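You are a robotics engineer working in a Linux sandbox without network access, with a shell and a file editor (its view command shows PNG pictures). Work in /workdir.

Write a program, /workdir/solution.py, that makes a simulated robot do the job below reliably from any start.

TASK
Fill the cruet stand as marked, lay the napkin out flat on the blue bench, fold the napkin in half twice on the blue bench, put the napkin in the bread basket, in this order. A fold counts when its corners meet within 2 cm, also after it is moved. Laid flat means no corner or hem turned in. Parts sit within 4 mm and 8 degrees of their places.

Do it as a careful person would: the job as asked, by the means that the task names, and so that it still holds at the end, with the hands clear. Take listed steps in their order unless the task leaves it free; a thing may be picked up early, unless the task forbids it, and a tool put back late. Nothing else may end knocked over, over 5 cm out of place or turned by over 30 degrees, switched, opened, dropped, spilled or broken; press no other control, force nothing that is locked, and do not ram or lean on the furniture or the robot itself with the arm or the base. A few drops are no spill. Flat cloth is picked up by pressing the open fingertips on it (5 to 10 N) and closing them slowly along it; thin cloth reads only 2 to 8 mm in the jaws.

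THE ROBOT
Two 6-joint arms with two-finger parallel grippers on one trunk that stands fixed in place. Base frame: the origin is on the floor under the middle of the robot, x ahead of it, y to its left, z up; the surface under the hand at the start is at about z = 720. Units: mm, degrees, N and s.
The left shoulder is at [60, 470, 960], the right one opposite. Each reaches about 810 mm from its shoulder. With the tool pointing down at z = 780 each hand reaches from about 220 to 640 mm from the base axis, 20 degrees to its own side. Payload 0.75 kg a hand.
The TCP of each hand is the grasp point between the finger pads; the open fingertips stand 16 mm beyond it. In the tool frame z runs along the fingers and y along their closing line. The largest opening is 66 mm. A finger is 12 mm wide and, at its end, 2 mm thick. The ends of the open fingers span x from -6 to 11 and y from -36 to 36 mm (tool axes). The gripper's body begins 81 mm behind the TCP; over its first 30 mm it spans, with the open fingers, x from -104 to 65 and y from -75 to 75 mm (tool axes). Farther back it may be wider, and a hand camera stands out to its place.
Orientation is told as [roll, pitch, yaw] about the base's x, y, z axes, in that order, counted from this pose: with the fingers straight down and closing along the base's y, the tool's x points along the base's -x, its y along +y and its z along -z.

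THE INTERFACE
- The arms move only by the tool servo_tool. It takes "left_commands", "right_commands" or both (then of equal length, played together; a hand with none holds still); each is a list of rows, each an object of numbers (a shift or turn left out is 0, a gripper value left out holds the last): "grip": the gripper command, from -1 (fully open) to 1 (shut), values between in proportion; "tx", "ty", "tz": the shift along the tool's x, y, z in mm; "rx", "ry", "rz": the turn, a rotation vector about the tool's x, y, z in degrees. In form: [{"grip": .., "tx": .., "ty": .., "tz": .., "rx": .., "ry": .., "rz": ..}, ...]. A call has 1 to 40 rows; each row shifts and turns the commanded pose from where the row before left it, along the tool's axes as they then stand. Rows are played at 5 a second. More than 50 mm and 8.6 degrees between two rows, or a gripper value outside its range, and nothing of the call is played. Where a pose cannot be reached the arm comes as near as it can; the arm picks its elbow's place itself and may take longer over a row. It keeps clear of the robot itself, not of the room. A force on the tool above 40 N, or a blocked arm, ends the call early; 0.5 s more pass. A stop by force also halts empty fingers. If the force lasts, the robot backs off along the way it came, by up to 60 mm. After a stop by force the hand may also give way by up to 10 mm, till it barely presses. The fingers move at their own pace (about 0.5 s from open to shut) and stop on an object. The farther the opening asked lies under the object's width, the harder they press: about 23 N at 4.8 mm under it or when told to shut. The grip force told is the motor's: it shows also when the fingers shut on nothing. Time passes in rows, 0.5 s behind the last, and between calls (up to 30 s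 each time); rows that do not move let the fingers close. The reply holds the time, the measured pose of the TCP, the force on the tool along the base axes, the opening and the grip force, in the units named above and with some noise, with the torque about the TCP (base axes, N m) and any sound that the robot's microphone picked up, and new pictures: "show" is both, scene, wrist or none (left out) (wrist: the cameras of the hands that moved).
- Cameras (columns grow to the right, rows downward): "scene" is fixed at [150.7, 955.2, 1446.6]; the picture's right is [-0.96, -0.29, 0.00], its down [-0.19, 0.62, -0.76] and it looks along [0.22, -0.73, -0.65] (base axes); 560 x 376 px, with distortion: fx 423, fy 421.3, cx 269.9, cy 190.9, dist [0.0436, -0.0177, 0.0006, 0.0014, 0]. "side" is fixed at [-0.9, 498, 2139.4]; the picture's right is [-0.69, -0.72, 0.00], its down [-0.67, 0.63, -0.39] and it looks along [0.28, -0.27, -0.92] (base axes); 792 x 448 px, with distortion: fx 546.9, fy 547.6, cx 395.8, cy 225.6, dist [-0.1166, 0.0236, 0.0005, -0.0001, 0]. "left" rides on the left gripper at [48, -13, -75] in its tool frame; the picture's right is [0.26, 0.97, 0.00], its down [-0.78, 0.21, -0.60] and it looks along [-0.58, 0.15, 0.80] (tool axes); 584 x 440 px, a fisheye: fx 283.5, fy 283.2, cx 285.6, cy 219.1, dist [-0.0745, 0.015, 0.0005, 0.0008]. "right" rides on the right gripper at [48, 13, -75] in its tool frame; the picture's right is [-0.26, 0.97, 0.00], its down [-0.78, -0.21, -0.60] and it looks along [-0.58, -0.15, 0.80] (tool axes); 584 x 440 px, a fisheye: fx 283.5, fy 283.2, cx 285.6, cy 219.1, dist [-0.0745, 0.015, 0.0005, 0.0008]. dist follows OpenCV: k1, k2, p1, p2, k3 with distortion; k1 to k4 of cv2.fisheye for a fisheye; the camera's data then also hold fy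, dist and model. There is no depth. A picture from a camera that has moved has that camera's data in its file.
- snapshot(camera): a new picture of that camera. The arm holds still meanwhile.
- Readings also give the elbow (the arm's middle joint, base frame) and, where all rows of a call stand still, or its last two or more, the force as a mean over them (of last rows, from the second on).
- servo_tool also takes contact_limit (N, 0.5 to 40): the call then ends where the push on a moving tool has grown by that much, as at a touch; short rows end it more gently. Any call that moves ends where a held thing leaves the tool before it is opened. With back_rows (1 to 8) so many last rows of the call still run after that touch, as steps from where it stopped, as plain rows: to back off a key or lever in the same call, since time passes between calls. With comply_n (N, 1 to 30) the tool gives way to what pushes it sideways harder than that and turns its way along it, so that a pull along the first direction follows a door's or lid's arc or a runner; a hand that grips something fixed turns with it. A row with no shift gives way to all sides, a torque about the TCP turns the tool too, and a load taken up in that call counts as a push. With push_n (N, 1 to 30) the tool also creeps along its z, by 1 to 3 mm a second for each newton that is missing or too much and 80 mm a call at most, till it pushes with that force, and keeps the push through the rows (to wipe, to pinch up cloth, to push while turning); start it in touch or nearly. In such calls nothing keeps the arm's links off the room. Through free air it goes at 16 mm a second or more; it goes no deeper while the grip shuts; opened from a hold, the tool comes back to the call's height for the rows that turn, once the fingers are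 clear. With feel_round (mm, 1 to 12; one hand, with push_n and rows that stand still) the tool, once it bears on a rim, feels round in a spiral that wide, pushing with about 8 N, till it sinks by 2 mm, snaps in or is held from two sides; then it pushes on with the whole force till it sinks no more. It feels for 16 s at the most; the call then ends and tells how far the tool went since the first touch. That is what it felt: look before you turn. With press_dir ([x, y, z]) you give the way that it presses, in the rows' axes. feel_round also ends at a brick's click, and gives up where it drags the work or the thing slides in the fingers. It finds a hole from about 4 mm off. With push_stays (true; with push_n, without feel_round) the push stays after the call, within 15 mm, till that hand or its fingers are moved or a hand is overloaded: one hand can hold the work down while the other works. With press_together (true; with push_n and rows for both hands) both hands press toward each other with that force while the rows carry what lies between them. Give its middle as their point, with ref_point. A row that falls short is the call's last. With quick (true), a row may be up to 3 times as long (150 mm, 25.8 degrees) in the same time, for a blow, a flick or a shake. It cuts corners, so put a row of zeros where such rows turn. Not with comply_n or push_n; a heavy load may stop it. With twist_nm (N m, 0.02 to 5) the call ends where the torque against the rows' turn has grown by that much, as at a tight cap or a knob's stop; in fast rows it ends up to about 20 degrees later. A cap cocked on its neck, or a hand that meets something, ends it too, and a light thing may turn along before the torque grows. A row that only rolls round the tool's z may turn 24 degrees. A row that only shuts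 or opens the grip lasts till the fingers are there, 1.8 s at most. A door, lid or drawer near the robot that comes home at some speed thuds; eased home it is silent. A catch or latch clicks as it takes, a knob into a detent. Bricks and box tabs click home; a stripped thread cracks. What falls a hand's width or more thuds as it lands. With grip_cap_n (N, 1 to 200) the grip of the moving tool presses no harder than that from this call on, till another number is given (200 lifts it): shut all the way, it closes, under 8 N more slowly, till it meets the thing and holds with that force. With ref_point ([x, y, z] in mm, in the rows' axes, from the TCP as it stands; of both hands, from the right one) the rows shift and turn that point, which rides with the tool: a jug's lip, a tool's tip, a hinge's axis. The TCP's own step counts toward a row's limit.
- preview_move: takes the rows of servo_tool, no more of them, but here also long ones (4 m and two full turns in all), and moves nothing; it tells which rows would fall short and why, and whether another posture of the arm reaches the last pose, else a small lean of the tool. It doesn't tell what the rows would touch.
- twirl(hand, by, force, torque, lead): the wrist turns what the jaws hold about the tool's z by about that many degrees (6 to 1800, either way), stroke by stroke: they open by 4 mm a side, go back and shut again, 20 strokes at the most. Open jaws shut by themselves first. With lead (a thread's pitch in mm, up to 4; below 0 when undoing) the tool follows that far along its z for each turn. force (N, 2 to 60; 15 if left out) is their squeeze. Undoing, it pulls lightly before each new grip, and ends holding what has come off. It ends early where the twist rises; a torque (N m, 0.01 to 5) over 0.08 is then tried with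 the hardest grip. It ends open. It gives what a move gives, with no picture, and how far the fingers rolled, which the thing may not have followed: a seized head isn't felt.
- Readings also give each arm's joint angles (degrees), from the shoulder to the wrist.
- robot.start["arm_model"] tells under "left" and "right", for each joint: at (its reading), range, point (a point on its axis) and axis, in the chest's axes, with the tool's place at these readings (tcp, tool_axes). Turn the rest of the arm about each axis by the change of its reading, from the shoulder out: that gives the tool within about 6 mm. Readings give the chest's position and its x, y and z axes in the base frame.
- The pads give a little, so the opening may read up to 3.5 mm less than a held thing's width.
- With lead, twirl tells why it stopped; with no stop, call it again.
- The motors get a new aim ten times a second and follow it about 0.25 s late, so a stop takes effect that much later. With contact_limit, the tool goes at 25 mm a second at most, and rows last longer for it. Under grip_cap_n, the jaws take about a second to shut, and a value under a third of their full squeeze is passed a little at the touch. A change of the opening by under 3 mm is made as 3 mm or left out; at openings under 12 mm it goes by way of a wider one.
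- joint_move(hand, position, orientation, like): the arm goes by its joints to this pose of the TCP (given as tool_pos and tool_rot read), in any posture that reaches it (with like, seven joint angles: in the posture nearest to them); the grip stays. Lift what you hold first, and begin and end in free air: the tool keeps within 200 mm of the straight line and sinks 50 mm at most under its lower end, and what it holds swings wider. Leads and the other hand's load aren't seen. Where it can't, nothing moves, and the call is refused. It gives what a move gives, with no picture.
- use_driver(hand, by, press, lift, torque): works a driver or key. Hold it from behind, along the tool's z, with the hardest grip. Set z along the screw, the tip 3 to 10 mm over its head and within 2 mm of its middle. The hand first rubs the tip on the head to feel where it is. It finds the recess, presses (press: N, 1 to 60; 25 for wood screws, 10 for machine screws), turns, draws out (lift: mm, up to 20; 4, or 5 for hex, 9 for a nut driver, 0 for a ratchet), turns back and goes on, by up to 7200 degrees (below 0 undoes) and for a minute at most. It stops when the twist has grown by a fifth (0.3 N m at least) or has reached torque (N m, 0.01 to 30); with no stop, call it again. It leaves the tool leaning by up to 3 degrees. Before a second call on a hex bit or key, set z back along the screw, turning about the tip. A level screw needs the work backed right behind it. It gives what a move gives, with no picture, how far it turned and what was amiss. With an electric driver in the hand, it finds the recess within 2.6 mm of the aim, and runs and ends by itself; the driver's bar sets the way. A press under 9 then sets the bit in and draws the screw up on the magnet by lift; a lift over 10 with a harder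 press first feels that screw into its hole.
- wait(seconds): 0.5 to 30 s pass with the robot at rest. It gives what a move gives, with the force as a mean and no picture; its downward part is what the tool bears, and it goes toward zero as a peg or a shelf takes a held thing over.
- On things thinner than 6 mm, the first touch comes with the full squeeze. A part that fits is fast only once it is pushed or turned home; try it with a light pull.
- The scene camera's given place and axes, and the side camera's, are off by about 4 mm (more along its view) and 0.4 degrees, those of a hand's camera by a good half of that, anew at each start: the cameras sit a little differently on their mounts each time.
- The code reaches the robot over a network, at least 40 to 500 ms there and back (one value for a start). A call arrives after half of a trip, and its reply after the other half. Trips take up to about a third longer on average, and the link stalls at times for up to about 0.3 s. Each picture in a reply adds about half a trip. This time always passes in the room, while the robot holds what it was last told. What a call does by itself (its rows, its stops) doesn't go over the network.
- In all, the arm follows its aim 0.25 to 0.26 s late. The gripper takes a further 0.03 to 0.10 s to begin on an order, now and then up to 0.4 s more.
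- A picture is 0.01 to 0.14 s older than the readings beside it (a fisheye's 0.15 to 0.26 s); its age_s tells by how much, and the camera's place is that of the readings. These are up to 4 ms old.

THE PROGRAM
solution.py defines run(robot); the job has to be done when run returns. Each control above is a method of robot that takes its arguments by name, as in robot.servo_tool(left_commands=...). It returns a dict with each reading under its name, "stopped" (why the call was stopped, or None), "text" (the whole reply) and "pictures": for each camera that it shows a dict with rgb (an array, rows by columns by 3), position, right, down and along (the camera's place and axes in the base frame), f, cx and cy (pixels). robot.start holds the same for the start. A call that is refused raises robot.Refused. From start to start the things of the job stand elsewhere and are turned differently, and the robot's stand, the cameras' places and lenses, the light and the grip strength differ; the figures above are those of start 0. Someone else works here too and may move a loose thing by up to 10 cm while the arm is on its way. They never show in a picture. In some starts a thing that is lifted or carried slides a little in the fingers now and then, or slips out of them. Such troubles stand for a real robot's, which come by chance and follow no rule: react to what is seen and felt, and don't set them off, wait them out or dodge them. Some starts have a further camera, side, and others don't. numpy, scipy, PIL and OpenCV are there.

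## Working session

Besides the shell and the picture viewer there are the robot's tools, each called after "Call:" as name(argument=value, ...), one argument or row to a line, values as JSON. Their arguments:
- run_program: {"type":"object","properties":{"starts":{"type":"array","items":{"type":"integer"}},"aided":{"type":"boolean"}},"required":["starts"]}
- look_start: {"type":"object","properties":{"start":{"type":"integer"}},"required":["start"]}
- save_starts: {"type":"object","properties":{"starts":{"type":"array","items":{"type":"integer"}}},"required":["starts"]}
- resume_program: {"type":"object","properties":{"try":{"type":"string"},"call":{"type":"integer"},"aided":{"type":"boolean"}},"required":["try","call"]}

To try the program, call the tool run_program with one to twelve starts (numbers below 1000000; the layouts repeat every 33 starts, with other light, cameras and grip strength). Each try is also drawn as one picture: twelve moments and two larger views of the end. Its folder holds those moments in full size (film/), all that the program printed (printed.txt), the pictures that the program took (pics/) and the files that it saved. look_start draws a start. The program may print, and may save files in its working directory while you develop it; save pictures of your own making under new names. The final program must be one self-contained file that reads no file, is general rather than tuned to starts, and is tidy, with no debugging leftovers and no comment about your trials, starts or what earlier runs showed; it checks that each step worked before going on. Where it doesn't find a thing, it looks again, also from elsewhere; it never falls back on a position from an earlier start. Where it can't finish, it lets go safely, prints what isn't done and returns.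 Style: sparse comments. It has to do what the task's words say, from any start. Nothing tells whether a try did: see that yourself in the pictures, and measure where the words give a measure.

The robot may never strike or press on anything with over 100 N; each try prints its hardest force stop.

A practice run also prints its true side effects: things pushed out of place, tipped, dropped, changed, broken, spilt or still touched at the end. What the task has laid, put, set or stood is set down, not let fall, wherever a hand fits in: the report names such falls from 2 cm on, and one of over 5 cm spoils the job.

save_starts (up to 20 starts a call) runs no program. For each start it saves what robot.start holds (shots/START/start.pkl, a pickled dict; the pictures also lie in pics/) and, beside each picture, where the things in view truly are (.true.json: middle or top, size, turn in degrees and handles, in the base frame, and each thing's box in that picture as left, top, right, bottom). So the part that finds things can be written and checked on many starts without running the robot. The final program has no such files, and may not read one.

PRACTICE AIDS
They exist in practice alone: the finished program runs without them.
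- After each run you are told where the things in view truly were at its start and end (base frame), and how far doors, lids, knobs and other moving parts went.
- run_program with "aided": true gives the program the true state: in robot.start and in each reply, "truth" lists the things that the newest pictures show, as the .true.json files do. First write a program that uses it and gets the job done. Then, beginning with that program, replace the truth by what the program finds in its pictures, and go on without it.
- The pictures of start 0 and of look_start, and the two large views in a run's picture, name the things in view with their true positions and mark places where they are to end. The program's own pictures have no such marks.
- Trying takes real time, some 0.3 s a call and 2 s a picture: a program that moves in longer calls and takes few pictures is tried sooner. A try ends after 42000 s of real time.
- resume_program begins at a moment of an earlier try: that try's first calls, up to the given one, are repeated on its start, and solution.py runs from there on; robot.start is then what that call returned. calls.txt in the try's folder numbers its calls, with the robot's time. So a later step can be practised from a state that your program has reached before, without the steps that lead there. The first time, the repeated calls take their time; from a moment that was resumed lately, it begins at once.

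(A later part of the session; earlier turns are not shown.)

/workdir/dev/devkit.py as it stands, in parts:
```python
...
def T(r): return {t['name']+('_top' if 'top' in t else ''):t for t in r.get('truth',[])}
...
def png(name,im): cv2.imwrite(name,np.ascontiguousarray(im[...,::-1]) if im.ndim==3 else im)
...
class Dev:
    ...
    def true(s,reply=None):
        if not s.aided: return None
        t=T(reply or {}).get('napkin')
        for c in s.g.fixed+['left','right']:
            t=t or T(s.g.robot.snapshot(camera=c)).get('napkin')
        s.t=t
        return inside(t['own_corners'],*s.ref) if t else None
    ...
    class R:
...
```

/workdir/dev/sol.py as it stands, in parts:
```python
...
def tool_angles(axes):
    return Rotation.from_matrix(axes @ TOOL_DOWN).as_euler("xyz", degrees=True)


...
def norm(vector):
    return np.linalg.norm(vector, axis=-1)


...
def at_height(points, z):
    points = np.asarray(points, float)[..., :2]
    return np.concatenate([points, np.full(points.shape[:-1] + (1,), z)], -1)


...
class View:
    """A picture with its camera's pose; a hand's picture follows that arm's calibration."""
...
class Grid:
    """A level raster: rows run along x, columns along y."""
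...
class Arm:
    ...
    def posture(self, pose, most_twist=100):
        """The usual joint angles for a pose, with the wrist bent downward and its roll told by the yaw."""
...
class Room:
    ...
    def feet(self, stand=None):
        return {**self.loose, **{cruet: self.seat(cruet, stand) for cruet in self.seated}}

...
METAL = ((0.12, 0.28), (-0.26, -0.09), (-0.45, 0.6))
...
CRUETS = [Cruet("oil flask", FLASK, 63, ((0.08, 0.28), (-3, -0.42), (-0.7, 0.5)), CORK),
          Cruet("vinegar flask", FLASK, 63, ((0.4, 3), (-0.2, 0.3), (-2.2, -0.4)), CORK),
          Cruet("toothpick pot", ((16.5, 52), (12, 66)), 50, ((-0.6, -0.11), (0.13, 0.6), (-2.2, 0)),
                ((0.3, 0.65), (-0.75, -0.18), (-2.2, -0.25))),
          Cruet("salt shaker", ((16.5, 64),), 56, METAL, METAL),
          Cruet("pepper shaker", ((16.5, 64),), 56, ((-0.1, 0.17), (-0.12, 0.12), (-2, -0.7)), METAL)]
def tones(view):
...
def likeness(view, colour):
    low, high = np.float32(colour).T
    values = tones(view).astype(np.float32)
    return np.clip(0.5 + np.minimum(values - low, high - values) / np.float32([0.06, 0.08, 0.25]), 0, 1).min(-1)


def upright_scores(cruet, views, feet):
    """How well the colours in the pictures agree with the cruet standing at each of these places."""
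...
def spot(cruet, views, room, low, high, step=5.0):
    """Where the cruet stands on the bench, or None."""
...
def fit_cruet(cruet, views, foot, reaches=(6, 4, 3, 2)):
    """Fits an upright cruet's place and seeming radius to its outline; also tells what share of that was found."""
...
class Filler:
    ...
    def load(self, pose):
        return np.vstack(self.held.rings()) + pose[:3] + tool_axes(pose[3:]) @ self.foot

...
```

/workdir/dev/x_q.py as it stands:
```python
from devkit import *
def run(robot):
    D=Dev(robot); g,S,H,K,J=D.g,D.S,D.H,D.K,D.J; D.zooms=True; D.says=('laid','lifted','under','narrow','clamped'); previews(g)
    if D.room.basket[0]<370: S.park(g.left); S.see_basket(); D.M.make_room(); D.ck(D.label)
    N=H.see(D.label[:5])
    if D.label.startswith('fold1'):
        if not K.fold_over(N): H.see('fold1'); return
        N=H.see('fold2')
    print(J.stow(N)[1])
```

```bash
cd /workdir && sed -n 231,480p dev/parts/70_cloth.py
```

```text
        self.carry(holds, route[1:])
        span = self.stretch(holds, norm(holds[0].shut - holds[1].shut))
        lay = self.lay_route(holds, span, way, flip)
        if lay is None:
            raise Mishap("the napkin could not be carried")
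        self.carry(holds, [[raised(pose, 30) for pose in lay[0]], lay[0]])
        self.rig.settle(self.rig.arms, 4, 2)
        self.debug("start")
        self.carry(holds, lay[1:], 120)
        self.debug("laid")
        self.land(holds, lay[-1], 0 if flip else way)

    def plan_trail(self, corner, twist):
        options = sorted((entry for arm in self.rig.arms for entry in self.corner_holds(arm, corner)), key=lambda entry: entry[0])
        for _, hold in options:
            side = hold.arm.side
            first = np.array([290.0, -150 * side])
            for last in np.array([[570, 220], [570, 180], [570, 140], [520, 140]]) * [1, side]:
                hold.spin = wrap(heading(first - last) - hold.inward + twist)
                hold.last_pitch = next(self.level_pitches(hold.arm, last, hold.yaw + hold.spin, 50), None)
                if hold.last_pitch is None:
                    continue
                above = np.array([400.0, 0])
                route = [[hold.carried(hold.shut, 60)], [hold.carried(hold.shut + 0.5 * (above - hold.shut), 300)],
                         [hold.carried(above, 450, hold.spin / 2, 0)], [hold.carried(first, 440, hold.spin, 0)],
                         [hold.carried(first + 0.2 * (last - first), 340, hold.spin, 0)],
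                         [hold.carried(last, 30, hold.spin, hold.last_pitch)]]
                if self.fits([hold], route):
                    return [hold], route
        return None

    def trail(self, holds, route):
        """Lifts the napkin by one tip till it hangs, and draws it out across the bench."""
        self.survey.park(self.rig.other(holds[0].arm))
        self.take(holds)
        self.carry(holds, route[:1], 90)
        self.carry(holds, route[1:4])
        self.debug("start")
        self.carry(holds, route[4:], 130)
        self.land(holds, route[-1])

    def open_out(self, napkin, last, flip=False, twist=0, daring=0):
        """Lays the napkin out anew, by corners far from the last points.

        With flip its other face comes up; with a twist it is laid on its edge, so that a fold falls open.
        """
        def worth(corner):
            trailing = min([norm(corner.tip - point) for point in last], default=0) > 200
            usual = np.clip(corner.trueness, 0, 0.8) + 0.3 * (corner.opening < 105) + 0.3 * trailing
            return (1 - corner.opening / 100 if twist else usual) + daring * self.chance.random()

        worths = {corner: worth(corner) for corner in napkin.corners}
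        corners = sorted(worths, key=worths.get, reverse=True)
        pairs = [(a, b) for a, b in itertools.permutations(corners[:6], 2) if 150 < norm(a.tip - b.tip) < 350]
        pairs.sort(key=lambda pair: -sum(map(worths.get, pair)) - norm(pair[0].tip - pair[1].tip) / 600
                   + abs(wrap(heading(pair[0].tip - pair[1].tip) - 90)) / 600)
        for pair in pairs if not twist and (last or napkin.area > 0.4 * SIDE ** 2) else ():
            plan = self.plan_spread(pair, napkin.middle, flip)
            if plan:
                print("spread", [(c.tip.round().tolist(), round(float(c.trueness), 2)) for c in pair], plan[2], "FLIP" * flip, self.width)  # dev
                self.spread(*plan)
                return [tip_of(arm.goal)[:2] for arm in self.rig.arms]
        for corner, turned in itertools.product(corners, (twist, -twist) if twist else (0,)):
            plan = self.plan_trail(corner, turned)
            if plan:
                print("trail", corner.tip.round(), round(corner.trueness, 2), plan[0][0].arm.name, turned, self.width)  # dev
                self.trail(*plan)
                return [tip_of(plan[0][0].arm.goal)[:2]]
        raise Unfinished("the napkin lies where it cannot be picked up")

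    def touches(self, arm, points, beside=None):
        """Ways to lead the shut fingertips through points on the bench, the most upright first."""
        radial, found = heading(np.mean(points, 0) - arm.shoulder[:2]), []
        leans = [np.zeros(3)] + [np.r_[tilt * toward(radial + 90 + way), 0]
                                 for tilt in (10, 20, 30, 40) for way in range(0, 360, 45)]
        for yaw in radial + np.array([0, 45, -45, 90, -90, 135, -135]):
            route, cost = [], 0.1 * abs(yaw - radial)
            for xy in points:
                for lean in leans:
                    pose = tipped(at_height(xy, TOUCH_Z), turn(lean) @ tool_axes([0, 0, yaw]), yaw)
                    if in_reach(arm, pose, 4) and self.room.clearance(arm, pose, 4) > 5 and (
                            beside is None or between_hands((arm, self.rig.other(arm)), (pose, beside), 4) > 15):
                        route.append(pose)
                        cost += norm(lean) / len(points)
                        break
            if len(route) == len(points):
                found.append((cost, np.array(route)))
        return sorted(found, key=lambda entry: entry[0])

    def bear_down(self, poses, forces):
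        """Sets shut fingertips on the bench; returns by how much each goal lies off its pose."""
        rig = self.rig
        rig.travel({arm: [within_reach(arm, raised(pose, 130) + [0, 40 * arm.side, 0, 0, 0, 0], 4), raised(pose, 14)]
                    for arm, pose in poses.items()},
                   200, {arm: 1 for arm in poses})
        rig.settle(list(poses), 3, 2)
        goals = self.touch_down(poses, forces)
        return {arm: goals[arm] - pose for arm, pose in poses.items()}

    def stroke(self, tracks, force=4):
        """Draws the cloth along the bench under shut fingertips, through each hand's points."""
        rig = self.rig
        options = {arm: self.touches(arm, points) for arm, points in tracks.items()}
        if not all(options.values()):
            return False
        routes = {arm: found[0][1] for arm, found in options.items()}
        offsets = self.bear_down({arm: route[0] for arm, route in routes.items()}, force)
        starts = {arm: tip_of(arm.pose()) - tip_of(route[0]) for arm, route in routes.items()}
        rig.move({arm: route[1:] + offsets[arm] for arm, route in routes.items()}, 50, pressing=True)
        for _ in range(2):
            lags = {arm: (tip_of(route[-1]) + starts[arm] - tip_of(arm.pose()))[:2] for arm, route in routes.items()}
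            print("lags", list(lags.values()))
            if max(map(norm, lags.values())) > 2:
                rig.move({arm: [arm.goal + np.r_[np.clip(lags[arm], -5, 5), 0, 0, 0, 0]] for arm in routes}, 50, pressing=True)
        self.unload(routes)
        rig.travel({arm: [within_reach(arm, raised(arm.pose(), 70), 3)] for arm in routes})
        return True

    def free(self, middle, across, length, depth, margin=3):
        """Whether a rectangle of bench is clear; its length runs along across."""
        local = box_surface((-length / 2, length / 2), (-depth / 2, depth / 2), (0, 0), 20)
        points = local @ about_z(across).T + at_height(middle, BENCH_Z + 10)
        return self.room.gap(points).min() > margin and points[:, 0].min() > self.room.front

    def fold_route(self, holds, end, across, ahead, drag):
        """Lifts a ridge till both halves hang, and lays them down behind it."""
        line, middle = holds[0].point - holds[1].point, (holds[0].point + holds[1].point) / 2
        span, hang = norm(line), SIDE / 2 - holds[0].width / 2
        start = end - (hang + drag) * ahead
        if not self.free((start + end) / 2 + 10 * ahead, across, span + 2 * HEM, hang + drag + 20):
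            return None
        for hold in holds:
            hold.spin = across - heading(line)
        bar = lambda at, height, share=1: self.bar(holds, at, span, height, across - (1 - share) * holds[0].spin, share)
        route = [bar(middle, 50, 0), bar(middle, hang + 45, 0)]
        route += [bar(middle + f * (start - middle), hang + 45, f) for f in (0.25, 0.5, 0.75, 1)]
        route += [bar(start, hang + 18), bar(start + (drag + 20) * ahead, hang - 25), bar(end - 10 * ahead, 20), bar(end, 8)]
        route += [bar(end + 25 * ahead, 9), bar(end + 25 * ahead, 70)]
        return route if self.fits(holds, route[::-1][:2], 22) and self.fits(holds, route[::-1][2:]) else None

    def plan_fold(self, points, width, places):
        line = heading(points[0] - points[1])
        options = [self.holds(arm, point, line + 90, width, tilts=9) for arm, point in zip(self.rig.arms, points)]
        pairs, kinds = [], set()
        for holds in self.pairs(options):
            kind = tuple(round(hold.yaw) for hold in holds)
            if kind not in kinds:
                kinds.add(kind)
                pairs.append(holds)
        for place, holds in itertools.product(places, pairs):
            route = self.fold_route(holds, *place)
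            if route:
                print("fold", place, [(round(h.yaw), h.pitch) for h in holds])
                return holds, route
        return None

    def fold(self, holds, route):
        rig, arms = self.rig, self.rig.arms
        self.pinch({hold.arm: hold.pose(hold.point) for hold in holds}, {arm: np.zeros(2) for arm in arms}, holds[0].width)
        self.debug('pinched')
        self.carry(holds, route[:2], 80)
        print([arm.width for arm in arms])
        self.carry(holds, route[2:7], 120)
        rig.settle(arms, 3, 2)
        self.debug("start")
        self.carry(holds, route[7:10], 90)
        self.debug("laid")
        rig.settle(arms, 2, 2)
        rig.set_grip({arm: grip_for(22) for arm in arms}, 2)
        rig.travel(dict(zip(arms, zip(*route[10:]))), 80)

    def first_places(self):
        places = [(abs(side) + 0.5 * abs(x - 400) + 3 * tilt + 2 * (60 - drag) + 0.3 * abs(side), x, side, tilt, far, drag)
                  for x in range(370, 461, 15) for side in range(-60, 91, 15) for tilt in (5, 15, 25, 35) for far in (1, -1)
                  for drag in (60, 40, 25)]
        for _, x, side, tilt, far, drag in sorted(places):
            across = 90 - far * (90 - tilt)
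            ahead = toward(90 + far * tilt)
            yield np.array([x, side]) + 60 * ahead, across, ahead, drag

    def smooth_out(self, napkin, way):
        """Draws the far hem outward or the near one inward, and its corners apart."""
        far_left, near_left, near_right, far_right = napkin.upright
        ends = np.array([far_left, far_right] if way > 0 else [near_left, near_right])
        along = unit(ends[0] - ends[1])
        out = way * toward(heading(along) - 90)
        starts = ends - 34 * out - 36 * np.array([along, -along])
        travel = min(35, self.room.ledge[0] - 12 - ends[:, 0].max() if way > 0 else starts[:, 0].min() - 266)
        if travel < 12:
            return False
        apart = np.clip(SIDE + 6 - norm(ends[0] - ends[1]), 0, 30) / 2
        print("smooth", way, round(travel), round(apart))
        return self.stroke({arm: [start, start + travel * out + arm.side * apart * along]
                            for arm, start in zip(self.rig.arms, starts)})

    def unfurl(self, tip, inward, blunt):
        """Pins the cloth behind a turned-in tip with one finger and wipes the tip outward with the other."""
        start = tip + (blunt / 2 + 12) * inward
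        options = [entry for arm in self.rig.arms
                   for entry in self.holds(arm, start - 30 * inward, heading(inward), 66, (0, 15, -15), 3)]
        for _, hold in sorted(options, key=lambda entry: entry[0]):
            arm, way = hold.arm, toward(hold.inward)
            axes = turn(3 * np.cross(UP, np.r_[way, 0])) @ tool_axes(hold.pose(start)[3:])
            pose = tipped(at_height(hold.point + 30 * way, TOUCH_Z), axes, hold.yaw)
            if in_reach(arm, pose, 3):
                print("unfurl", tip.round(), round(blunt), arm.name, hold.pitch, round(hold.inward - heading(inward)))
                self.survey.park(self.rig.other(arm))
                self.approach({arm: pose}, 0)
                self.rig.settle([arm], 1.5, 3)
                self.work_jaws(self.touch_down({arm: pose}, 4), {arm: way}, 66)
                self.unload([arm])
                self.rig.travel({arm: [within_reach(arm, raised(arm.pose(), 70), 3)]})
                return True
        return False

    def flatten(self, napkin):
        last, way, strokes, wiped, areas, misses = [], 1, 0, [], [], 0
        for step in range(60):
            napkin = self.see() if step else napkin
            if napkin.is_flat():
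                return napkin
            try:
                fresh = [tuck for tuck in napkin.tucks(26, 85) if all(norm(tuck[0] - point) > 60 for point in wiped)]
                wiped += [point for point, _, _ in fresh]
                if [tuck for tuck in fresh if self.unfurl(*tuck)]:
                    continue
                if napkin.is_open() and strokes < 3:
                    way = -way if strokes else np.sign(last[0][0] - napkin.middle[0]) if last else 1
                    strokes += 1
                    if self.smooth_out(napkin, way) or self.smooth_out(napkin, way := -way):
                        continue
                under = [point for point, _, _ in napkin.tucks(BLUNT, 62) if napkin.area > 0.93 * SIDE ** 2]
                areas.append(napkin.area / SIDE ** 2)
                stuck = len(areas) > 2 and areas[-1] < min(0.7, areas[-3] + 0.1)
                self.width = (BITE, 66, 56)[misses % 3]
                last = self.open_out(napkin, under or last, bool(under), stuck * self.chance.choice((90, -90)),
                                     0.3 * stuck + 0.3 * (misses // 2))
                strokes, wiped, misses, areas = 0, [], 0, [] if stuck else areas
            except Mishap:
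                self.put_down()
                misses, areas = misses + 1, areas[:-1]
        raise Unfinished("the napkin could not be laid flat")

    def halve(self, napkin, width=66):
        plan = self.plan_fold(napkin.midline(HEM, 14), width, self.first_places())
        if plan is None:
            raise Mishap("the napkin could not be carried")
        self.fold(*plan)
        return self.see("fold1")
```

```bash
cd /workdir && cat dev/parts/75_scoop.py; cat dev/log.sh; cat solution.py
```

```text
# ---------------------------------------------------------------- taking several layers by their faces

SLOPE, SKEW, FLIP = 38.0, 18.0, 158.0
GAPE = 40.0
DEEP, DEEPER, FROM_END = 24.0, 38.0, 32.0
HELD, BY_CREASE = 22.0, 74.0
ENTRY = [(1, -6, 0.5), (2, 0, 0.5), (3, 6, 0.5), (4, 13, 2), (6, DEEP, 6)]  # toward the corner, inward, up
LIFTED, LANDED = (55, DEEP, 68), (29, 19, 10)


def sloped(arm, tip, way, slope, flip=0, width=0):
    """The pose that slopes down along a heading, rolled about its axis, with its lower fingertip at a point."""
    yaw = way + 90 * arm.side
    axes = tool_axes([arm.side * (slope - 90), 0, yaw]) @ about_z(-arm.side * flip)
    return tipped(tip + width / 2 * axes[:, 1] * np.sign(axes[2, 1]), axes, yaw + arm.side * flip)


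class Scoop:
    """An edge that a hand takes from outside; along leads from a corner along it."""

    def __init__(self, arm, corner, along, middle, roll=0):
        self.arm, self.corner, self.along, self.roll = arm, corner, unit(along), roll
        across = toward(heading(along) + 90)
        self.inward = across * np.sign(across @ (middle - corner))
        self.way = heading(self.inward - np.tan(np.radians(SKEW)) * self.along)

    def point(self, along, inside, height):
        return at_height(self.corner + along * self.along + inside * self.inward, BENCH_Z + height)

    def pose(self, along, inside, height, width=0, flip=0, slope=SLOPE):
        return sloped(self.arm, self.point(along, inside, height), self.way, slope, self.roll + flip, width)

    def biting(self, along):
        return sloped(self.arm, self.point(along, 23, 7), heading(self.inward), 54, -90)

    def peeling(self, back, height, slope=SLOPE, hanging=48):
        """The pose that holds the corner over a point of the diagonal; high up, the cloth hangs flat from it."""
        diagonal = unit(self.along + self.inward)
        low = self.pose(0, 0, 0, slope=slope)
        high = sloped(self.arm, UP, heading(self.inward - self.along), hanging, -90)
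        first, last = tool_axes(low[3:]), tool_axes(high[3:])
        axes = turn(np.clip((height - 16) / 80, 0, 1) * turn_of(last @ first.T)) @ first
        return tipped(self.point(HELD, DEEPER, height) + np.r_[back * diagonal, 0], axes, low[5] - 30 * self.arm.side)

    def hem(self, view, places):
        """How high the cloth's lower edge appears at places along this side."""
        heights = np.arange(-14, 26, 0.5)
        points = self.point(0, 2, 0) + places[:, None, None] * np.r_[self.along, 0] + heights[:, None] * UP
        rgb = sample(smooth(view, 0.8), view.project(points))
        warm = hues(rgb)[1]
        middle = (np.median(warm[:, :6]) + np.percentile(warm[:, -12:][warm[:, -12:] > np.median(warm[:, :6]) + 0.06], 15)) / 2
        cloth = rgb[..., 0] - rgb[..., 2] > middle * (rgb[..., 0] + rgb[..., 2]) + 6
        cloth = ndimage.binary_opening(cloth, np.ones((1, 3)))
        return np.where(cloth.any(1), heights[cloth.argmax(1)], np.nan)

    def tunnel(self, view, nominal):
        """The place along this side where a finger finds the most room under the cloth, and that room."""
        places = np.arange(nominal - 55, nominal + 56.0)
        edge = self.hem(view, places)
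        known = np.flatnonzero(~np.isnan(edge))
        if len(known) < 60:
            return nominal, 0
        first = known[0] + np.argmin(edge[known[0]:known[0] + 12]) if known[0] or edge[0] > 15 else 0
        edge = ndimage.median_filter(np.interp(places, places[known], edge[known]), 3)[first:]
        rise = edge - ndimage.grey_opening(edge, 61, mode="nearest")
        room = ndimage.minimum_filter1d(rise, 11, mode="constant")
        best = np.argmax(room - 0.08 * np.abs(places[first:] - nominal))
        return places[first + best], room[best]

    def height(self):
        pose = self.arm.pose()
        return tip_of(pose)[2] - self.arm.width / 2 * abs(tool_axes(pose[3:])[2, 1]) - BENCH_Z


class Folder:
    def __init__(self, hands):
        self.hands, self.rig, self.survey, self.room = hands, hands.rig, hands.survey, hands.room

    def together(self, scoops, route, speed, width=None, **options):
        grips = None if width is None else {scoop.arm: grip_for(width) for scoop in scoops}
        if self.rig.move({scoop.arm: route(scoop) for scoop in scoops}, speed, grips, **options):
            raise Mishap("the napkin could not be carried")

    def jaws(self, scoops, pose, first, last):
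        """Opens or shuts the jaws while the lower finger stays."""
        widths = np.r_[np.linspace(first, last, int(abs(last - first) / 7) + 2)[1:], last]
        self.rig.play({scoop.arm: [pose(scoop, width) for width in widths] for scoop in scoops},
                      {scoop.arm: [grip_for(width) for width in widths] for scoop in scoops})

    def hump(self, scoops, along=37, width=18):
        """Raises a hump in two layers by friction."""
        self.together(scoops, lambda s: [raised(s.biting(along), 200) + [20, 40 * s.arm.side, 0, 0, 0, 0],
                                         raised(s.biting(along), 60)], 220, 46)
        self.together(scoops, lambda s: [raised(s.biting(along), 12)], 90)
        self.hands.bite({s.arm: s.biting(along) for s in scoops}, {s.arm: s.along for s in scoops}, width, 9)
        self.debug("bitten")
        self.together(scoops, lambda s: [raised(s.arm.goal, 3)], 40)
        self.rig.set_grip({s.arm: grip_for(GAPE) for s in scoops}, 4)
        self.together(scoops, lambda s: [raised(s.arm.goal, 35)], 120)

    def feel_bench(self, scoops, along):
        """Sets the lower fingers down beside the cloth; returns the heights at which they touch."""
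        self.together(scoops, lambda s: [s.pose(along, -14, 20, GAPE), s.pose(along, -14, 5, GAPE)], 120, GAPE)
        self.rig.settle([scoop.arm for scoop in scoops], 1.5, 3)
        self.together(scoops, lambda s: [s.pose(along, -14, -4, GAPE)], 20, pressing=True)
        return {scoop: scoop.height() for scoop in scoops}

    def slide_in(self, floors, places, steps):
        """Leads the lower fingers under the cloth, just clear of the bench."""
        for back, inside, height in [(0, -14, 3), (0, -12, 1)] + steps:
            self.together(floors, lambda s: [s.pose(places[s] - back, inside, floors[s] + height, GAPE)], 40, pressing=True)

    def clamp(self, scoops, along, inside=DEEP):
        self.together(scoops, lambda s: [s.pose(along, inside, 16, GAPE)], 50)
        self.rig.settle([scoop.arm for scoop in scoops], 2, 2)
        self.jaws(scoops, lambda s, width: s.pose(along, inside, 16, width), GAPE, 0)
        print("clamp", [scoop.arm.width for scoop in scoops])  # dev

    def take_end(self, creased, open_):
        """Clamps both corners of the strip's end, one under its crease and one through a hump."""
        scoops, nominal = [creased, open_], 46
        self.together([creased], lambda s: [s.pose(nominal, -60, 200, 0, -45, 46)], 220, GAPE)
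        self.hump([open_])
        self.together(scoops, lambda s: [s.pose(nominal, -5, 65, 0, -45, 46)], 120)
        floors = self.feel_bench(scoops, nominal)
        self.debug("before%d" % nominal, scoops)  # dev
        place, room = open_.tunnel(self.rig.look(open_.arm), nominal)
        print("tunnels", place, room)  # dev
        if room < 2.5 or abs(place - nominal) > 24:
            self.together(scoops, lambda s: [s.pose(nominal, -18, 20, GAPE), s.pose(nominal, -20, 70, 0, -45, 46)], 120)
            return False
        self.slide_in(floors, {creased: FROM_END + 8, open_: place + 2}, ENTRY)
        self.clamp(scoops, FROM_END)
        self.debug("clamped", scoops)  # dev
        return True

    def take_stack(self, crease, hems, length):
        """One hand lifts the crease; the other gets under all layers there and slides on to the loose corners."""
        entry, gape = length - 62, 48
        self.together([crease], lambda s: [s.pose(BY_CREASE, -30, 195, GAPE), s.pose(BY_CREASE, -20, 65, GAPE)], 200, GAPE)
        self.together([hems], lambda s: [s.pose(entry, -40, 195, GAPE), s.pose(entry, -25, 65, GAPE)], 200, GAPE)
        self.slide_in(self.feel_bench([crease], BY_CREASE), {crease: BY_CREASE + 3}, ENTRY[:3] + [(3, 10, 2)])
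        self.clamp([crease], BY_CREASE, 15)
        self.debug("crease", [crease])  # dev
        self.together([crease], lambda s: [s.pose(BY_CREASE, 20, 32), s.pose(BY_CREASE - 3, 30, 52)], 50)
        floor = self.feel_bench([hems], entry)[hems]
        print("hem", hems.hem(self.rig.look(hems.arm), np.arange(entry - 40, entry + 20, 8.0)))  # dev
        self.debug("raised", [hems])  # dev
        self.together([hems], lambda s: [s.pose(entry, -14, floor + 3, gape)], 40, gape)
        self.together([hems], lambda s: [s.pose(entry, 20, floor + 2, gape), s.pose(entry - 6, DEEPER, 6, gape)], 40)
        self.debug("under", [hems])  # dev
        self.jaws([hems], lambda s, width: s.pose(entry - 6, DEEPER, 8, width), gape, 9)
        self.together([crease], lambda s: [s.pose(BY_CREASE, 20, 32)], 50)
        self.debug("narrow", [hems])  # dev
        self.together([hems], lambda s: [s.pose(HELD, DEEPER, 10, 9)], 40)
        self.together([crease], lambda s: [s.pose(BY_CREASE, 14, 12)], 50)
        self.rig.settle([hems.arm], 2, 2)
        self.jaws([hems], lambda s, width: s.pose(HELD, DEEPER, 10, width), 9, 0)
        print("clamp", hems.arm.width)  # dev
        self.debug("clamped", [hems])  # dev
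        self.jaws([crease], lambda s, width: s.pose(BY_CREASE, 14, 9, width), 0, 20)
        self.together([crease], lambda s: [s.pose(BY_CREASE, -14, 9, 20), s.pose(BY_CREASE, -25, 70, 20),
                                           s.pose(BY_CREASE + 60, -25, 200, 20)], 70)
        self.survey.park(crease.arm)

    def give_back(self, scoops, grasp):
        """Lays lifted corners down where they were."""
        self.together(scoops, lambda s: [s.pose(grasp + 4, DEEP, 22), s.pose(grasp - 6, DEEP, 9)], 60)
        self.jaws(scoops, lambda s, width: s.pose(grasp - 6, DEEP, 9, width), 0, 20)
        self.together(scoops, lambda s: [s.pose(grasp - 6, -14, 9, 20), s.pose(grasp, -25, 70, 20)], 60)

    def withdraw(self, scoops, flip=0):
        self.together(scoops, lambda s: [s.pose(along, -40, 200, 16, flip * share) for along, share
                                         in zip(range(70, 151, 20), np.linspace(1, 0, 5))], 200)

    def left_behind(self, scoop):
        """How much cloth still lies under a lifted corner."""
        view = self.rig.look(scoop.arm)
        points = [scoop.point(along, inside, 2) for along in range(12, 41, 2) for inside in range(10, 37, 2)]
        return np.mean(hues(sample(smooth(view, 1), view.project(points)))[1] > 0)

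    def arc(self, start, end, share):
        """A pose on the way of a corner that is turned over onto another."""
        ahead, high = (1 - np.cos(np.pi * share)) / 2, np.sin(np.pi * share)
        first, last = start.point(FROM_END, DEEP, 16), end.point(*LANDED)
        return sloped(start.arm, first + ahead * (last - first) + 95 * high * UP,
                      start.way + share * wrap(end.way - start.way), SLOPE + 5 * share - 15 * high, FLIP * share)

    def fold_over(self, napkin):
        """Turns the near end of the strip over onto its far end; tells whether it got hold of both layers."""
        rig = self.rig
        far_left, near_left, near_right, far_right = napkin.upright
        sides = (rig.left, near_left, far_left), (rig.right, near_right, far_right)
        ends = {Scoop(arm, near, far - near, napkin.middle): Scoop(arm, far, near - far, napkin.middle)
                for arm, near, far in sides}
        if not self.take_end(*ends):
            self.withdraw(ends)
            return False
        self.together(ends, lambda s: [s.pose(*LIFTED)], 70)
        under = [self.left_behind(scoop) for scoop in ends]
        print("under", under)
        self.debug("lifted", ends)  # dev
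        if max(under) > 0.5 or min(arm.width for arm in rig.arms) < 0.6:
            self.give_back(ends, FROM_END)
            self.withdraw(ends)
            return False
        shares = np.linspace(0, 1, 13)
        self.together(ends, lambda s: [self.arc(s, ends[s], share) for share in shares[3:-1]], 110)
        self.together(ends, lambda s: [self.arc(s, ends[s], 1)], 60)
        rig.settle(rig.arms, 2, 3)
        self.debug("laid")  # dev
        scoops = list(ends.values())
        over = lambda s, inside, height, width: s.pose(LANDED[0], inside, height, width, FLIP, SLOPE + 5)
        self.jaws(scoops, lambda s, width: over(s, *LANDED[1:], width), 0, 16)
        self.together(scoops, lambda s: [over(s, -12, 10, 16), over(s, -25, 70, 16)], 60)
        self.withdraw(scoops, FLIP)
        return True

    def stow(self, napkin):
        """Carries the napkin by its loose corners, which lie far and right, and lays it out in the basket."""
        rig, arm, basket = self.rig, self.rig.right, self.room.basket
        _, near_left, near, corner = napkin.upright
        scoop = Scoop(arm, corner, near - corner, napkin.middle)
        self.take_stack(Scoop(rig.left, near, near_left - near, napkin.middle, -180), scoop, norm(near - corner))
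        lift = [scoop.peeling(*step) for step in ((12, 45), (35, 80), (85, 130), (140, 185), (165, 250))]
        self.together([scoop], lambda s: lift[:2], 70)
        under = self.left_behind(scoop)
        print("layers", arm.width, under)  # dev
        self.debug("lifted", [scoop])  # dev
        if under > 0.3 or arm.width < 0.6:
            self.together([scoop], lambda s: lift[:1], 70)
            self.give_back([scoop], HELD)
            self.withdraw([scoop])
            return False
        self.together([scoop], lambda s: lift[2:], 100)
        self.debug("up")  # dev
        target = Scoop(arm, basket[:2] + about_z(basket[2])[:2, :2] @ [80, -90], toward(basket[2] + 180), basket[:2])
        lay = [target.peeling(*step, 58, 40) for step in ((212, 250), (212, 210), (178, 182), (85, 100), (40, 62), (12, 34), (0, 14))]
        self.together([scoop], lambda s: lay[:1], 130)
        rig.wait(1)
        self.debug("over")  # dev
        self.together([scoop], lambda s: lay[1:4], 80)
        self.debug("half")  # dev
        self.together([scoop], lambda s: lay[4:], 60)
        self.debug("laid")  # dev
        print("layers", arm.width)  # dev
        at = lambda inside, height, width: target.pose(HELD, inside, height, width, slope=58)
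        self.jaws([scoop], lambda s, width: at(DEEPER, 14, width), 0, 14)
        self.together([scoop], lambda s: [at(8, 26, 14), at(-6, 50, 14), at(-6, 110, 14)], 50)
        return True

    def see_stowed(self):
        arm, basket = self.rig.right, self.room.basket
        views = [self.survey.see(arm, viewpoint(arm, at_height(basket, BASKET_FLOOR), basket[2], 5, 330))]
        napkin = Napkin(views, self.room, BASKET_FLOOR + 6)
        if napkin.area < 0.08 * SIDE ** 2:
            return self.hands.see()
        self.hands.debug("stowed", napkin)
        return napkin
#!/bin/bash
# log.sh RUN [pattern] : compact cloth log
for d in /workdir/runs/$1*; do echo "== ${d##*/}"; grep -E "${2:-^ *[0-9]+ (pic|end)|seen|^lost|^square|^layers|^midline}" $d/out.txt | sed -e 's/np.float64//g; s/, /,/g; s/\. / /g; s/\.\]/]/g; s/  */ /g' | awk '/pic|end/{printf "\n%s", $0; next} {printf " |%s", $0}' | sed -e 's/ look \[\[[^ ]*\]\]//; s/ shear//' | cut -c1-230 | tail -${3:-99}; echo; done
import sys; sys.path.insert(0,'/workdir/dev')
import x_q
def run(robot): x_q.run(robot)
```

```bash
cd /workdir && ls runs/093_start24 | head -30; ls runs/093_start24/pics | wc -l; grep -n -E "check|plan|SEATED|Unfin" runs/093_start24/out.txt | head -30; ls runs/093_start25 | grep -v -E "png|pkl"; tail -5 runs/093_start25/printed.txt; grep -n -E "mishap|SEATED" runs/093_start2[58]/out.txt
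```

```text
calls.txt
ck_86.7_begun.pkl
empty.pkl
film
film.png
out.txt
pics
printed.txt
solution.py
298
1:plan oil flask 8.5 [590.9 367.  782.    0.  -20.  -11. ]
2:check oil flask [-1.1  1.2  0. ]
18:plan vinegar flask 8.5 [535.1 149.9 782.    0.  -20.  -34. ]
19:check vinegar flask [-0.9 -0.1  0. ]
36:plan toothpick pot 9.0 [498.1 459.  769.    0.  -20.   -1.4]
37:check toothpick pot [-2.1 -1.3  0. ]
50:plan salt shaker 8.3 [403.6 602.6 775.    0.  -20.   41.1]
51:check salt shaker [-4.7 -6.9  0. ]
64:plan pepper shaker 9.0 [614.5 287.8 775.    0.  -20.  -18.2]
65:check pepper shaker None
66:plan pepper shaker 9.0 [614.9 287.3 775.    0.  -20.  -18.2]
67:check pepper shaker None
68:plan pepper shaker 9.0 [615.  287.  775.    0.  -20.  -18.3]
69:check pepper shaker None
70:plan pepper shaker 9.0 [614.4 287.1 775.    0.  -20.  -18.3]
71:check pepper shaker None
72:plan pepper shaker 9.0 [614.9 286.8 775.    0.  -20.  -18.3]
73:check pepper shaker None
74:plan pepper shaker 9.0 [614.8 286.4 775.    0.  -20.  -18.3]
75:check pepper shaker None
76:plan pepper shaker 9.0 [614.9 286.3 775.    0.  -20.  -18.3]
77:check pepper shaker None
78:plan pepper shaker 9.0 [614.5 286.2 775.    0.  -20.  -18.3]
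79:check pepper shaker None
80:plan pepper shaker 9.0 [614.9 285.9 775.    0.  -20.  -18.4]
81:check pepper shaker None
82:SEATED oil 1 z728 t0 | vin 2 z728 t0 | too 2 z728 t0 | sal 1 z728 t0 | pep 332 z720 t0
88:    raise Unfinished("not in the cruet stand: " + ", ".join(c.name for c in CRUETS if c not in room.seated))
89:sol.Unfinished: not in the cruet stand: pepper shaker
calls.txt
film
out.txt
pics
printed.txt
solution.py
runs/093_start25/out.txt:39:mishap a cruet slipped out of the hand
runs/093_start25/out.txt:81:SEATED oil 1 z728 t0 | vin 2 z728 t0 | too 272 z715 t90 | sal 2 z728 t0 | pep 1 z728 t0
runs/093_start28/out.txt:24:mishap a cruet slipped out of the hand
runs/093_start28/out.txt:91:SEATED oil 2 z728 t0 | vin 188 z713 t90 | too 0 z728 t0 | sal 1 z728 t0 | pep 1 z728 t0
```

```bash
cd /workdir && python3 -c "
import json
t=json.load(open('shots/24/pics/000_scene.true.json')) if __import__('os').path.exists('shots/24/pics/000_scene.true.json') else None
print(json.dumps(t)[:1800])
"; ls shots/24/pics; ls dev/*.py | wc -l; cat dev/x_q.py; cat dev/ck.py
```

```text
{"time_s": 0.0, "things": [{"name": "cruet stand", "centre": [310.0, 429.0, 798.0], "size": [170.0, 140.0, 156.0], "yaw": -79.0, "tilt": 0, "foot_top_z": [720.0, 876.0], "box": [186, 234, 264, 317]}, {"name": "oil flask", "centre": [583.0, 368.0, 783.0], "size": [50.0, 50.0, 126.0], "yaw": -14.0, "tilt": 0, "foot_top_z": [720.0, 846.0], "box": [132, 197, 155, 242]}, {"name": "vinegar flask", "centre": [528.0, 151.0, 783.0], "size": [50.0, 50.0, 126.0], "yaw": 104.0, "tilt": 0, "foot_top_z": [720.0, 846.0], "box": [194, 157, 213, 199]}, {"name": "salt shaker", "centre": [390.0, 596.0, 752.0], "size": [34.0, 34.0, 64.0], "yaw": -174.0, "tilt": 0, "foot_top_z": [720.0, 784.0], "box": [148, 303, 167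, 331]}, {"name": "pepper shaker", "centre": [608.0, 289.0, 752.0], "size": [34.0, 34.0, 64.0], "yaw": -12.0, "tilt": 0, "foot_top_z": [720.0, 784.0], "box": [145, 194, 161, 219]}, {"name": "toothpick pot", "centre": [489.0, 459.0, 753.0], "size": [34.0, 34.0, 67.0], "yaw": 44.0, "tilt": 0, "foot_top_z": [720.0, 787.0], "box": [146, 247, 163, 275]}, {"name": "napkin", "centre": [383.0, 70.0, 743.0], "corners": [[389.0, -36.0, 723.0], [475.0, 134.0, 729.0], [378.0, 215.0, 721.0], [329.0, -4.0, 722.0]], "top_z": 790.0, "own_corners": [[336.0, 69.0, 721.0], [389.0, -36.0, 723.0], [382.0, 27.0, 774.0], [378.0, 215.0, 721.0]], "lies_open": 0.21, "box": [223, 169, 289, 221]}, {"name": "blue bench", "top": [390.0, 110.0, 720.0], "size": [1280.0, 530.0], "yaw": -90.0}, {"name": "bread basket", "top": [305.0, -210.0, 726.0], "size": [224.0, 224.0], "yaw": -90.0}, {"name": "bread basket", "centre": [305.0, -210.0, 735.0], "size": [250.0, 250.0, 30.0], "yaw": -90.0, "tilt": 0, "foot_top_z": [720.0, 750.0], "box": [273, 119, 351, 175]}]}
000_left.json
000_left.png
000_left.true.json
000_right.json
000_right.png
000_right.true.json
000_scene.json
000_scene.png
000_scene.true.json
000_side.json
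000_side.png
000_side.true.json
50
from devkit import *
def run(robot):
    D=Dev(robot); g,S,H,K,J=D.g,D.S,D.H,D.K,D.J; D.zooms=True; D.says=('laid','lifted','under','narrow','clamped'); previews(g)
    if D.room.basket[0]<370: S.park(g.left); S.see_basket(); D.M.make_room(); D.ck(D.label)
    N=H.see(D.label[:5])
    if D.label.startswith('fold1'):
        if not K.fold_over(N): H.see('fold1'); return
        N=H.see('fold2')
    print(J.stow(N)[1])
import sys,glob,re
for d in sorted(glob.glob('/workdir/runs/%s*'%sys.argv[1])):
    calls=[l.split() for l in open(d+'/calls.txt') if l[:1].isdigit()]; out=[]
    for t,l in sorted((float(re.findall(r'ck_([\d.]+)_',f)[0]),f.split('_')[-1][:-4]) for f in glob.glob(d+'/ck_*')):
        c=[c for c in calls if c[3]=='wait' and abs(float(c[1])-t)<0.35]
        if len(sys.argv)<3 or any(a==l for a in sys.argv[2:]): out.append('%s:%s'%(l,c[-1][0] if c else '?'))
    print(d.split('/')[-1],*out)
```

```bash
cd /workdir && ls runs/093_start24/pics | grep png | tail -22 | tr '\n' ' '; tail -32 runs/093_start24/calls.txt | cut -c1-80; python3 - <<'E'
import glob,cv2,numpy as np
fs=sorted(glob.glob('/workdir/runs/093_start24/pics/*left.png'))
ims=[cv2.imread(f) for f in fs[-4:]]
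cv2.imwrite('/workdir/dev/o.png',np.vstack([np.hstack(ims[:2]),np.hstack(ims[2:])]))
E
```

```text
505_left.png 508_left.png 511_left.png 515_left.png 518_left.png 521_left.png 524_left.png 527_left.png 530_left.png 534_left.png 538_left.png 542_left.png 545_left.png 548_left.png 551_left.png 554_left.png 557_left.png 560_left.png 563_left.png 566_left.png 567_side.png 568_scene.png 491 578.0 s snapshot
492 580.4 s servo_tool
493 581.5 s wait
494 581.6 s snapshot
495 583.9 s servo_tool
496 585.0 s wait
497 585.1 s snapshot
498 586.8 s servo_tool
499 587.9 s wait
500 588.0 s snapshot
501 590.5 s servo_tool
502 591.6 s wait
503 591.7 s snapshot
504 593.4 s servo_tool
505 594.5 s wait
506 594.6 s snapshot
507 596.7 s servo_tool
508 597.8 s wait
509 597.9 s snapshot
510 599.6 s servo_tool
511 600.7 s wait
512 600.8 s snapshot
513 602.1 s servo_tool
514 603.2 s wait
515 603.3 s snapshot
516 605.0 s servo_tool
517 606.1 s wait
518 606.2 s snapshot
519 607.2 s snapshot
520 607.4 s snapshot
521 608.2 s servo_tool
522 610.6 s servo_tool
```

View /workdir/dev/o.png

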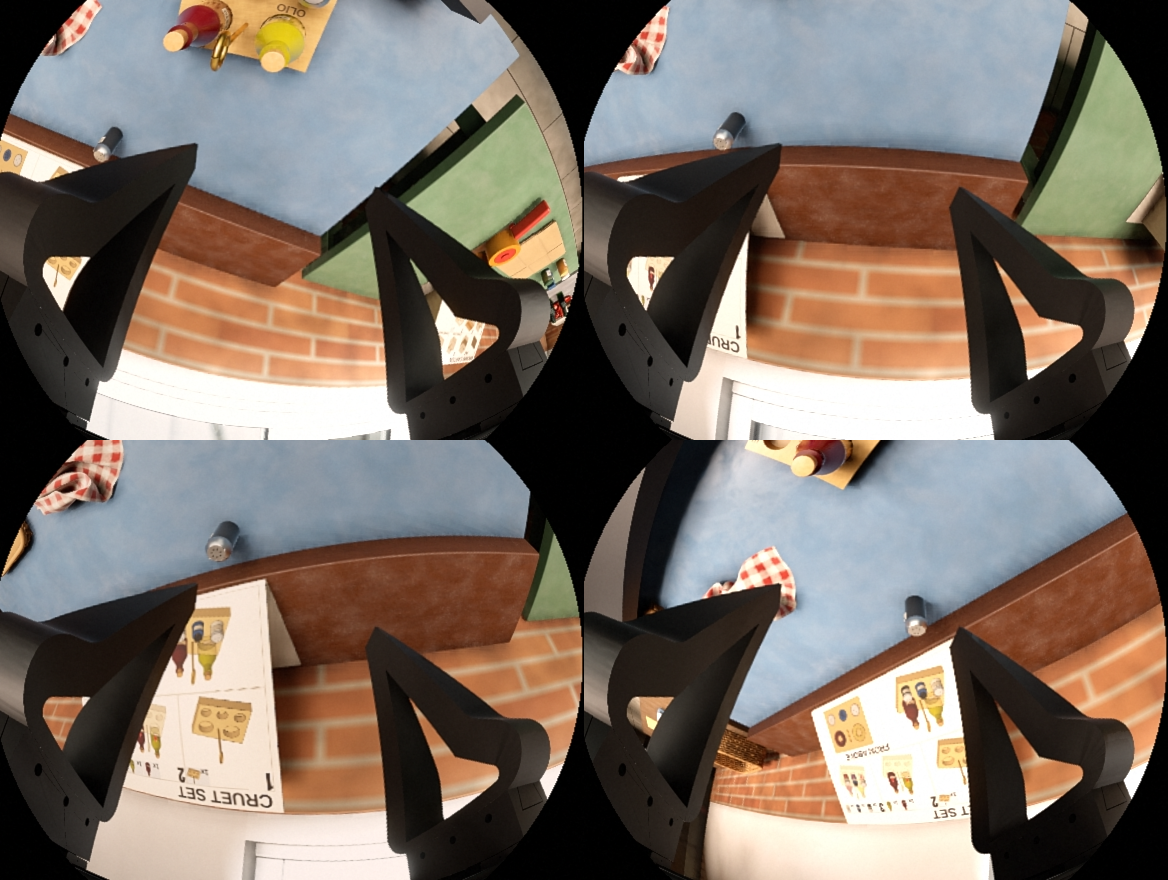

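```bash
cd /workdir/dev && cat > i1.py <<'E'
from devkit import *
import json
def loadv(f):
    p=json.load(open(f[:-4]+'.json')); p['rgb']=cv2.imread(f)[...,::-1]; return View(p)
out=[]
for f,c in (('563',(223,100)),('566',(332,172)),('560',(147,130))):
    v=loadv('/workdir/runs/093_start24/pics/%s_left.png'%f); t=tones(v).astype(float)
    x,y=c; cr=lambda im:cv2.resize(im[y-30:y+30,x-30:x+30],(300,300),interpolation=cv2.INTER_NEAREST)
    g=lambda m:np.repeat((m*255).astype(np.uint8)[...,None],3,2)
    out.append(np.hstack([cr(v.rgb),cr(g(likeness(v,CRUETS[4].body))),cr(g(likeness(v,METAL)))]))
    np.set_printoptions(precision=2)
    print(f,t[y-16:y+14:3,x+1].T)
png('o.png',np.vstack(out))
E
python3 i1.py
```

```text
563 [[ 0.09  0.09  0.09  0.1   0.08  0.07  0.09  0.14  0.22  0.26]
 [-0.03 -0.05 -0.05 -0.06 -0.04 -0.04 -0.08 -0.13 -0.17 -0.2 ]
 [-0.6  -0.6  -0.62 -0.63 -0.62 -0.05 -0.03 -0.08 -0.01  0.1 ]]
566 [[ 0.01  0.07  0.09  0.08  0.11  0.12  0.1   0.07  0.13  0.17]
 [ 0.   -0.03 -0.03 -0.05 -0.03 -0.05 -0.04 -0.04 -0.12 -0.15]
 [-0.76 -1.05 -0.94 -0.87 -0.84 -0.81 -0.72 -0.04  0.3   0.43]]
560 [[ 0.05  0.11  0.11  0.1   0.09  0.08  0.05  0.07  0.17  0.24]
 [-0.02 -0.06 -0.08 -0.07 -0.05 -0.04 -0.03 -0.01 -0.08 -0.14]
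 [-0.68 -0.8  -0.77 -0.78 -0.82 -0.9  -0.96 -0.7  -0.36 -0.27]]
```

View /workdir/dev/o.png

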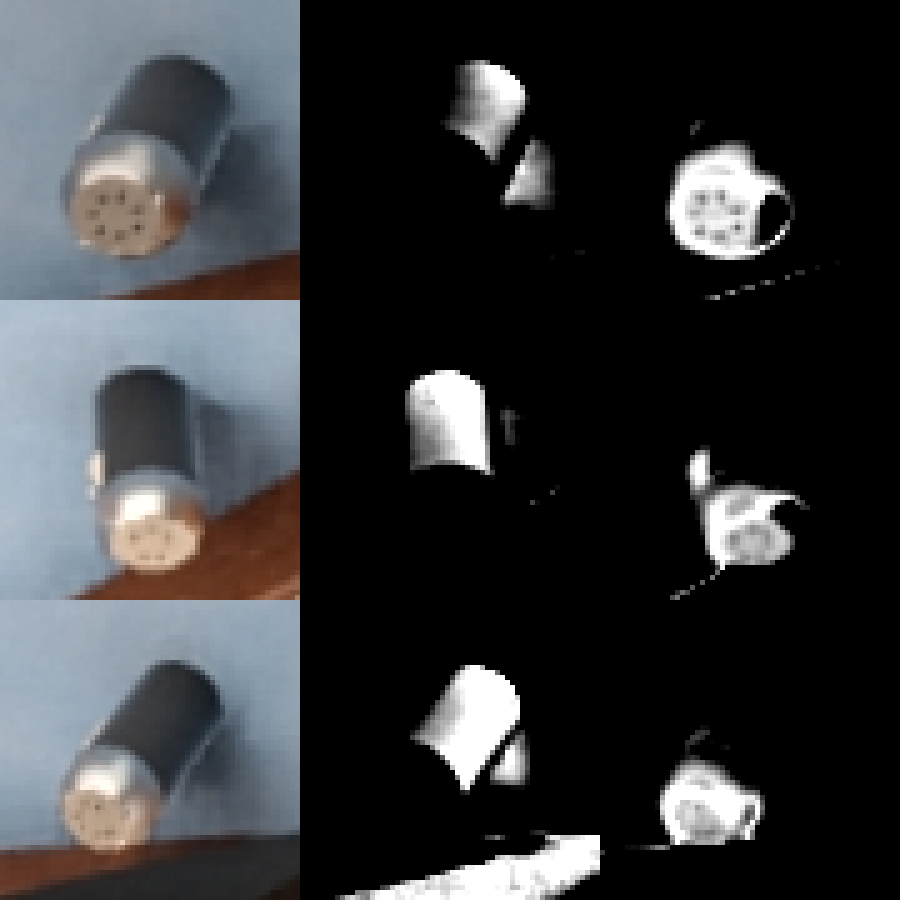

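```bash
cd /workdir/dev && cat >> devkit.py <<'E'
def loadv(f,ref,width=66):
    """a picture of the run's pics folder as a View; ref = any View of that arm"""
    import json
    p=json.load(open(f[:-4]+'.json')); p['rgb']=np.ascontiguousarray(cv2.imread(f)[...,::-1]); v=View(p); a=copy.copy(ref.arm)
    p0,r0=ref.told_tool; R=v.told[1]@(r0.T@ref.told[1]).T; P=v.told[0]-R@r0.T@(ref.told[0]-p0)
    ang=tool_angles(R); e=a.errors; a.errors=e*0; q=a.posture(np.r_[P,ang])[0]; a.errors=e; a.joints=q; a.width=width
    return View(p,a)
E
cat > i1.py <<'E'
from devkit import *
d=pickle.load(open('/workdir/runs/093_start24/empty.pkl','rb')); ref=d['views'][0]; room=d['room']; c=CRUETS[4]
print(room.ledge)
for f in ('563','566'):
    v=loadv('/workdir/runs/093_start24/pics/%s_left.png'%f,ref)
    known=np.array([614.8,286.5,720]); feet=at_height(Grid(known[:2]-24,known[:2]+25,3).points,720)
    s=upright_scores(c,[v],feet); cell=np.unravel_index(s.argmax(),s.shape); print(f,s.max(),feet[cell],fit_cruet(c,[v],feet[cell]),fit_cruet(c,[v],known),norm(v.position-known))
E
python3 i1.py
```

```text
(np.float64(670.0), np.float64(0.0))
563 0.34211221160617644 [608.8 286.5 720. ] (array([616.6, 288.4, 720. ]), np.float64(0.9090909090909091)) (array([616.6, 288.4, 720. ]), np.float64(0.9090909090909091)) 405.6243024338722
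566 0.5894558815943309 [617.8 286.5 720. ] (array([614.3, 288. , 720. ]), np.float64(0.9318181818181818)) (array([614.2, 288. , 720. ]), np.float64(0.8863636363636364)) 466.71756228677344
```

```bash
cd /workdir/dev && cat >> i1.py <<'E'
    print(spot(c,[v],room,known[:2]-12,known[:2]+13,3), room.front, room.stand)
E
python3 i1.py; sed -n '521,568p' ../runs/093_start24/calls.txt | tr '\n' ';'; sed -n 78,95p ../runs/093_start24/out.txt; diff <(sed -n '/def check/,/return view if/p' parts/55_fill.py) <(sed -n '/def check/,/return view if/p' parts_093/55_fill.py)
```

```text
(np.float64(670.0), np.float64(0.0))
563 0.34211221160617644 [608.8 286.5 720. ] (array([616.6, 288.4, 720. ]), np.float64(0.9090909090909091)) (array([616.6, 288.4, 720. ]), np.float64(0.9090909090909091)) 405.6243024338722
[616.6 288.4 720. ] 181.0 [317.6 429.  -79. ]
566 0.5894558815943309 [617.8 286.5 720. ] (array([614.3, 288. , 720. ]), np.float64(0.9318181818181818)) (array([614.2, 288. , 720. ]), np.float64(0.8863636363636364)) 466.71756228677344
[614.3 288.  720. ] 181.0 [317.6 429.  -79. ]
521 608.2 s servo_tool;522 610.6 s servo_tool;plan pepper shaker 9.0 [614.5 286.2 775.    0.  -20.  -18.3]
check pepper shaker None
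plan pepper shaker 9.0 [614.9 285.9 775.    0.  -20.  -18.4]
check pepper shaker None
SEATED oil 1 z728 t0 | vin 2 z728 t0 | too 2 z728 t0 | sal 1 z728 t0 | pep 332 z720 t0
Traceback (most recent call last):
  File "/workdir/dev/devkit.py", line 230, in whole
    try: F.fill(V)
         ~~~~~~^^^
  File "/workdir/dev/sol.py", line 1553, in fill
    raise Unfinished("not in the cruet stand: " + ", ".join(c.name for c in CRUETS if c not in room.seated))
sol.Unfinished: not in the cruet stand: pepper shaker
```

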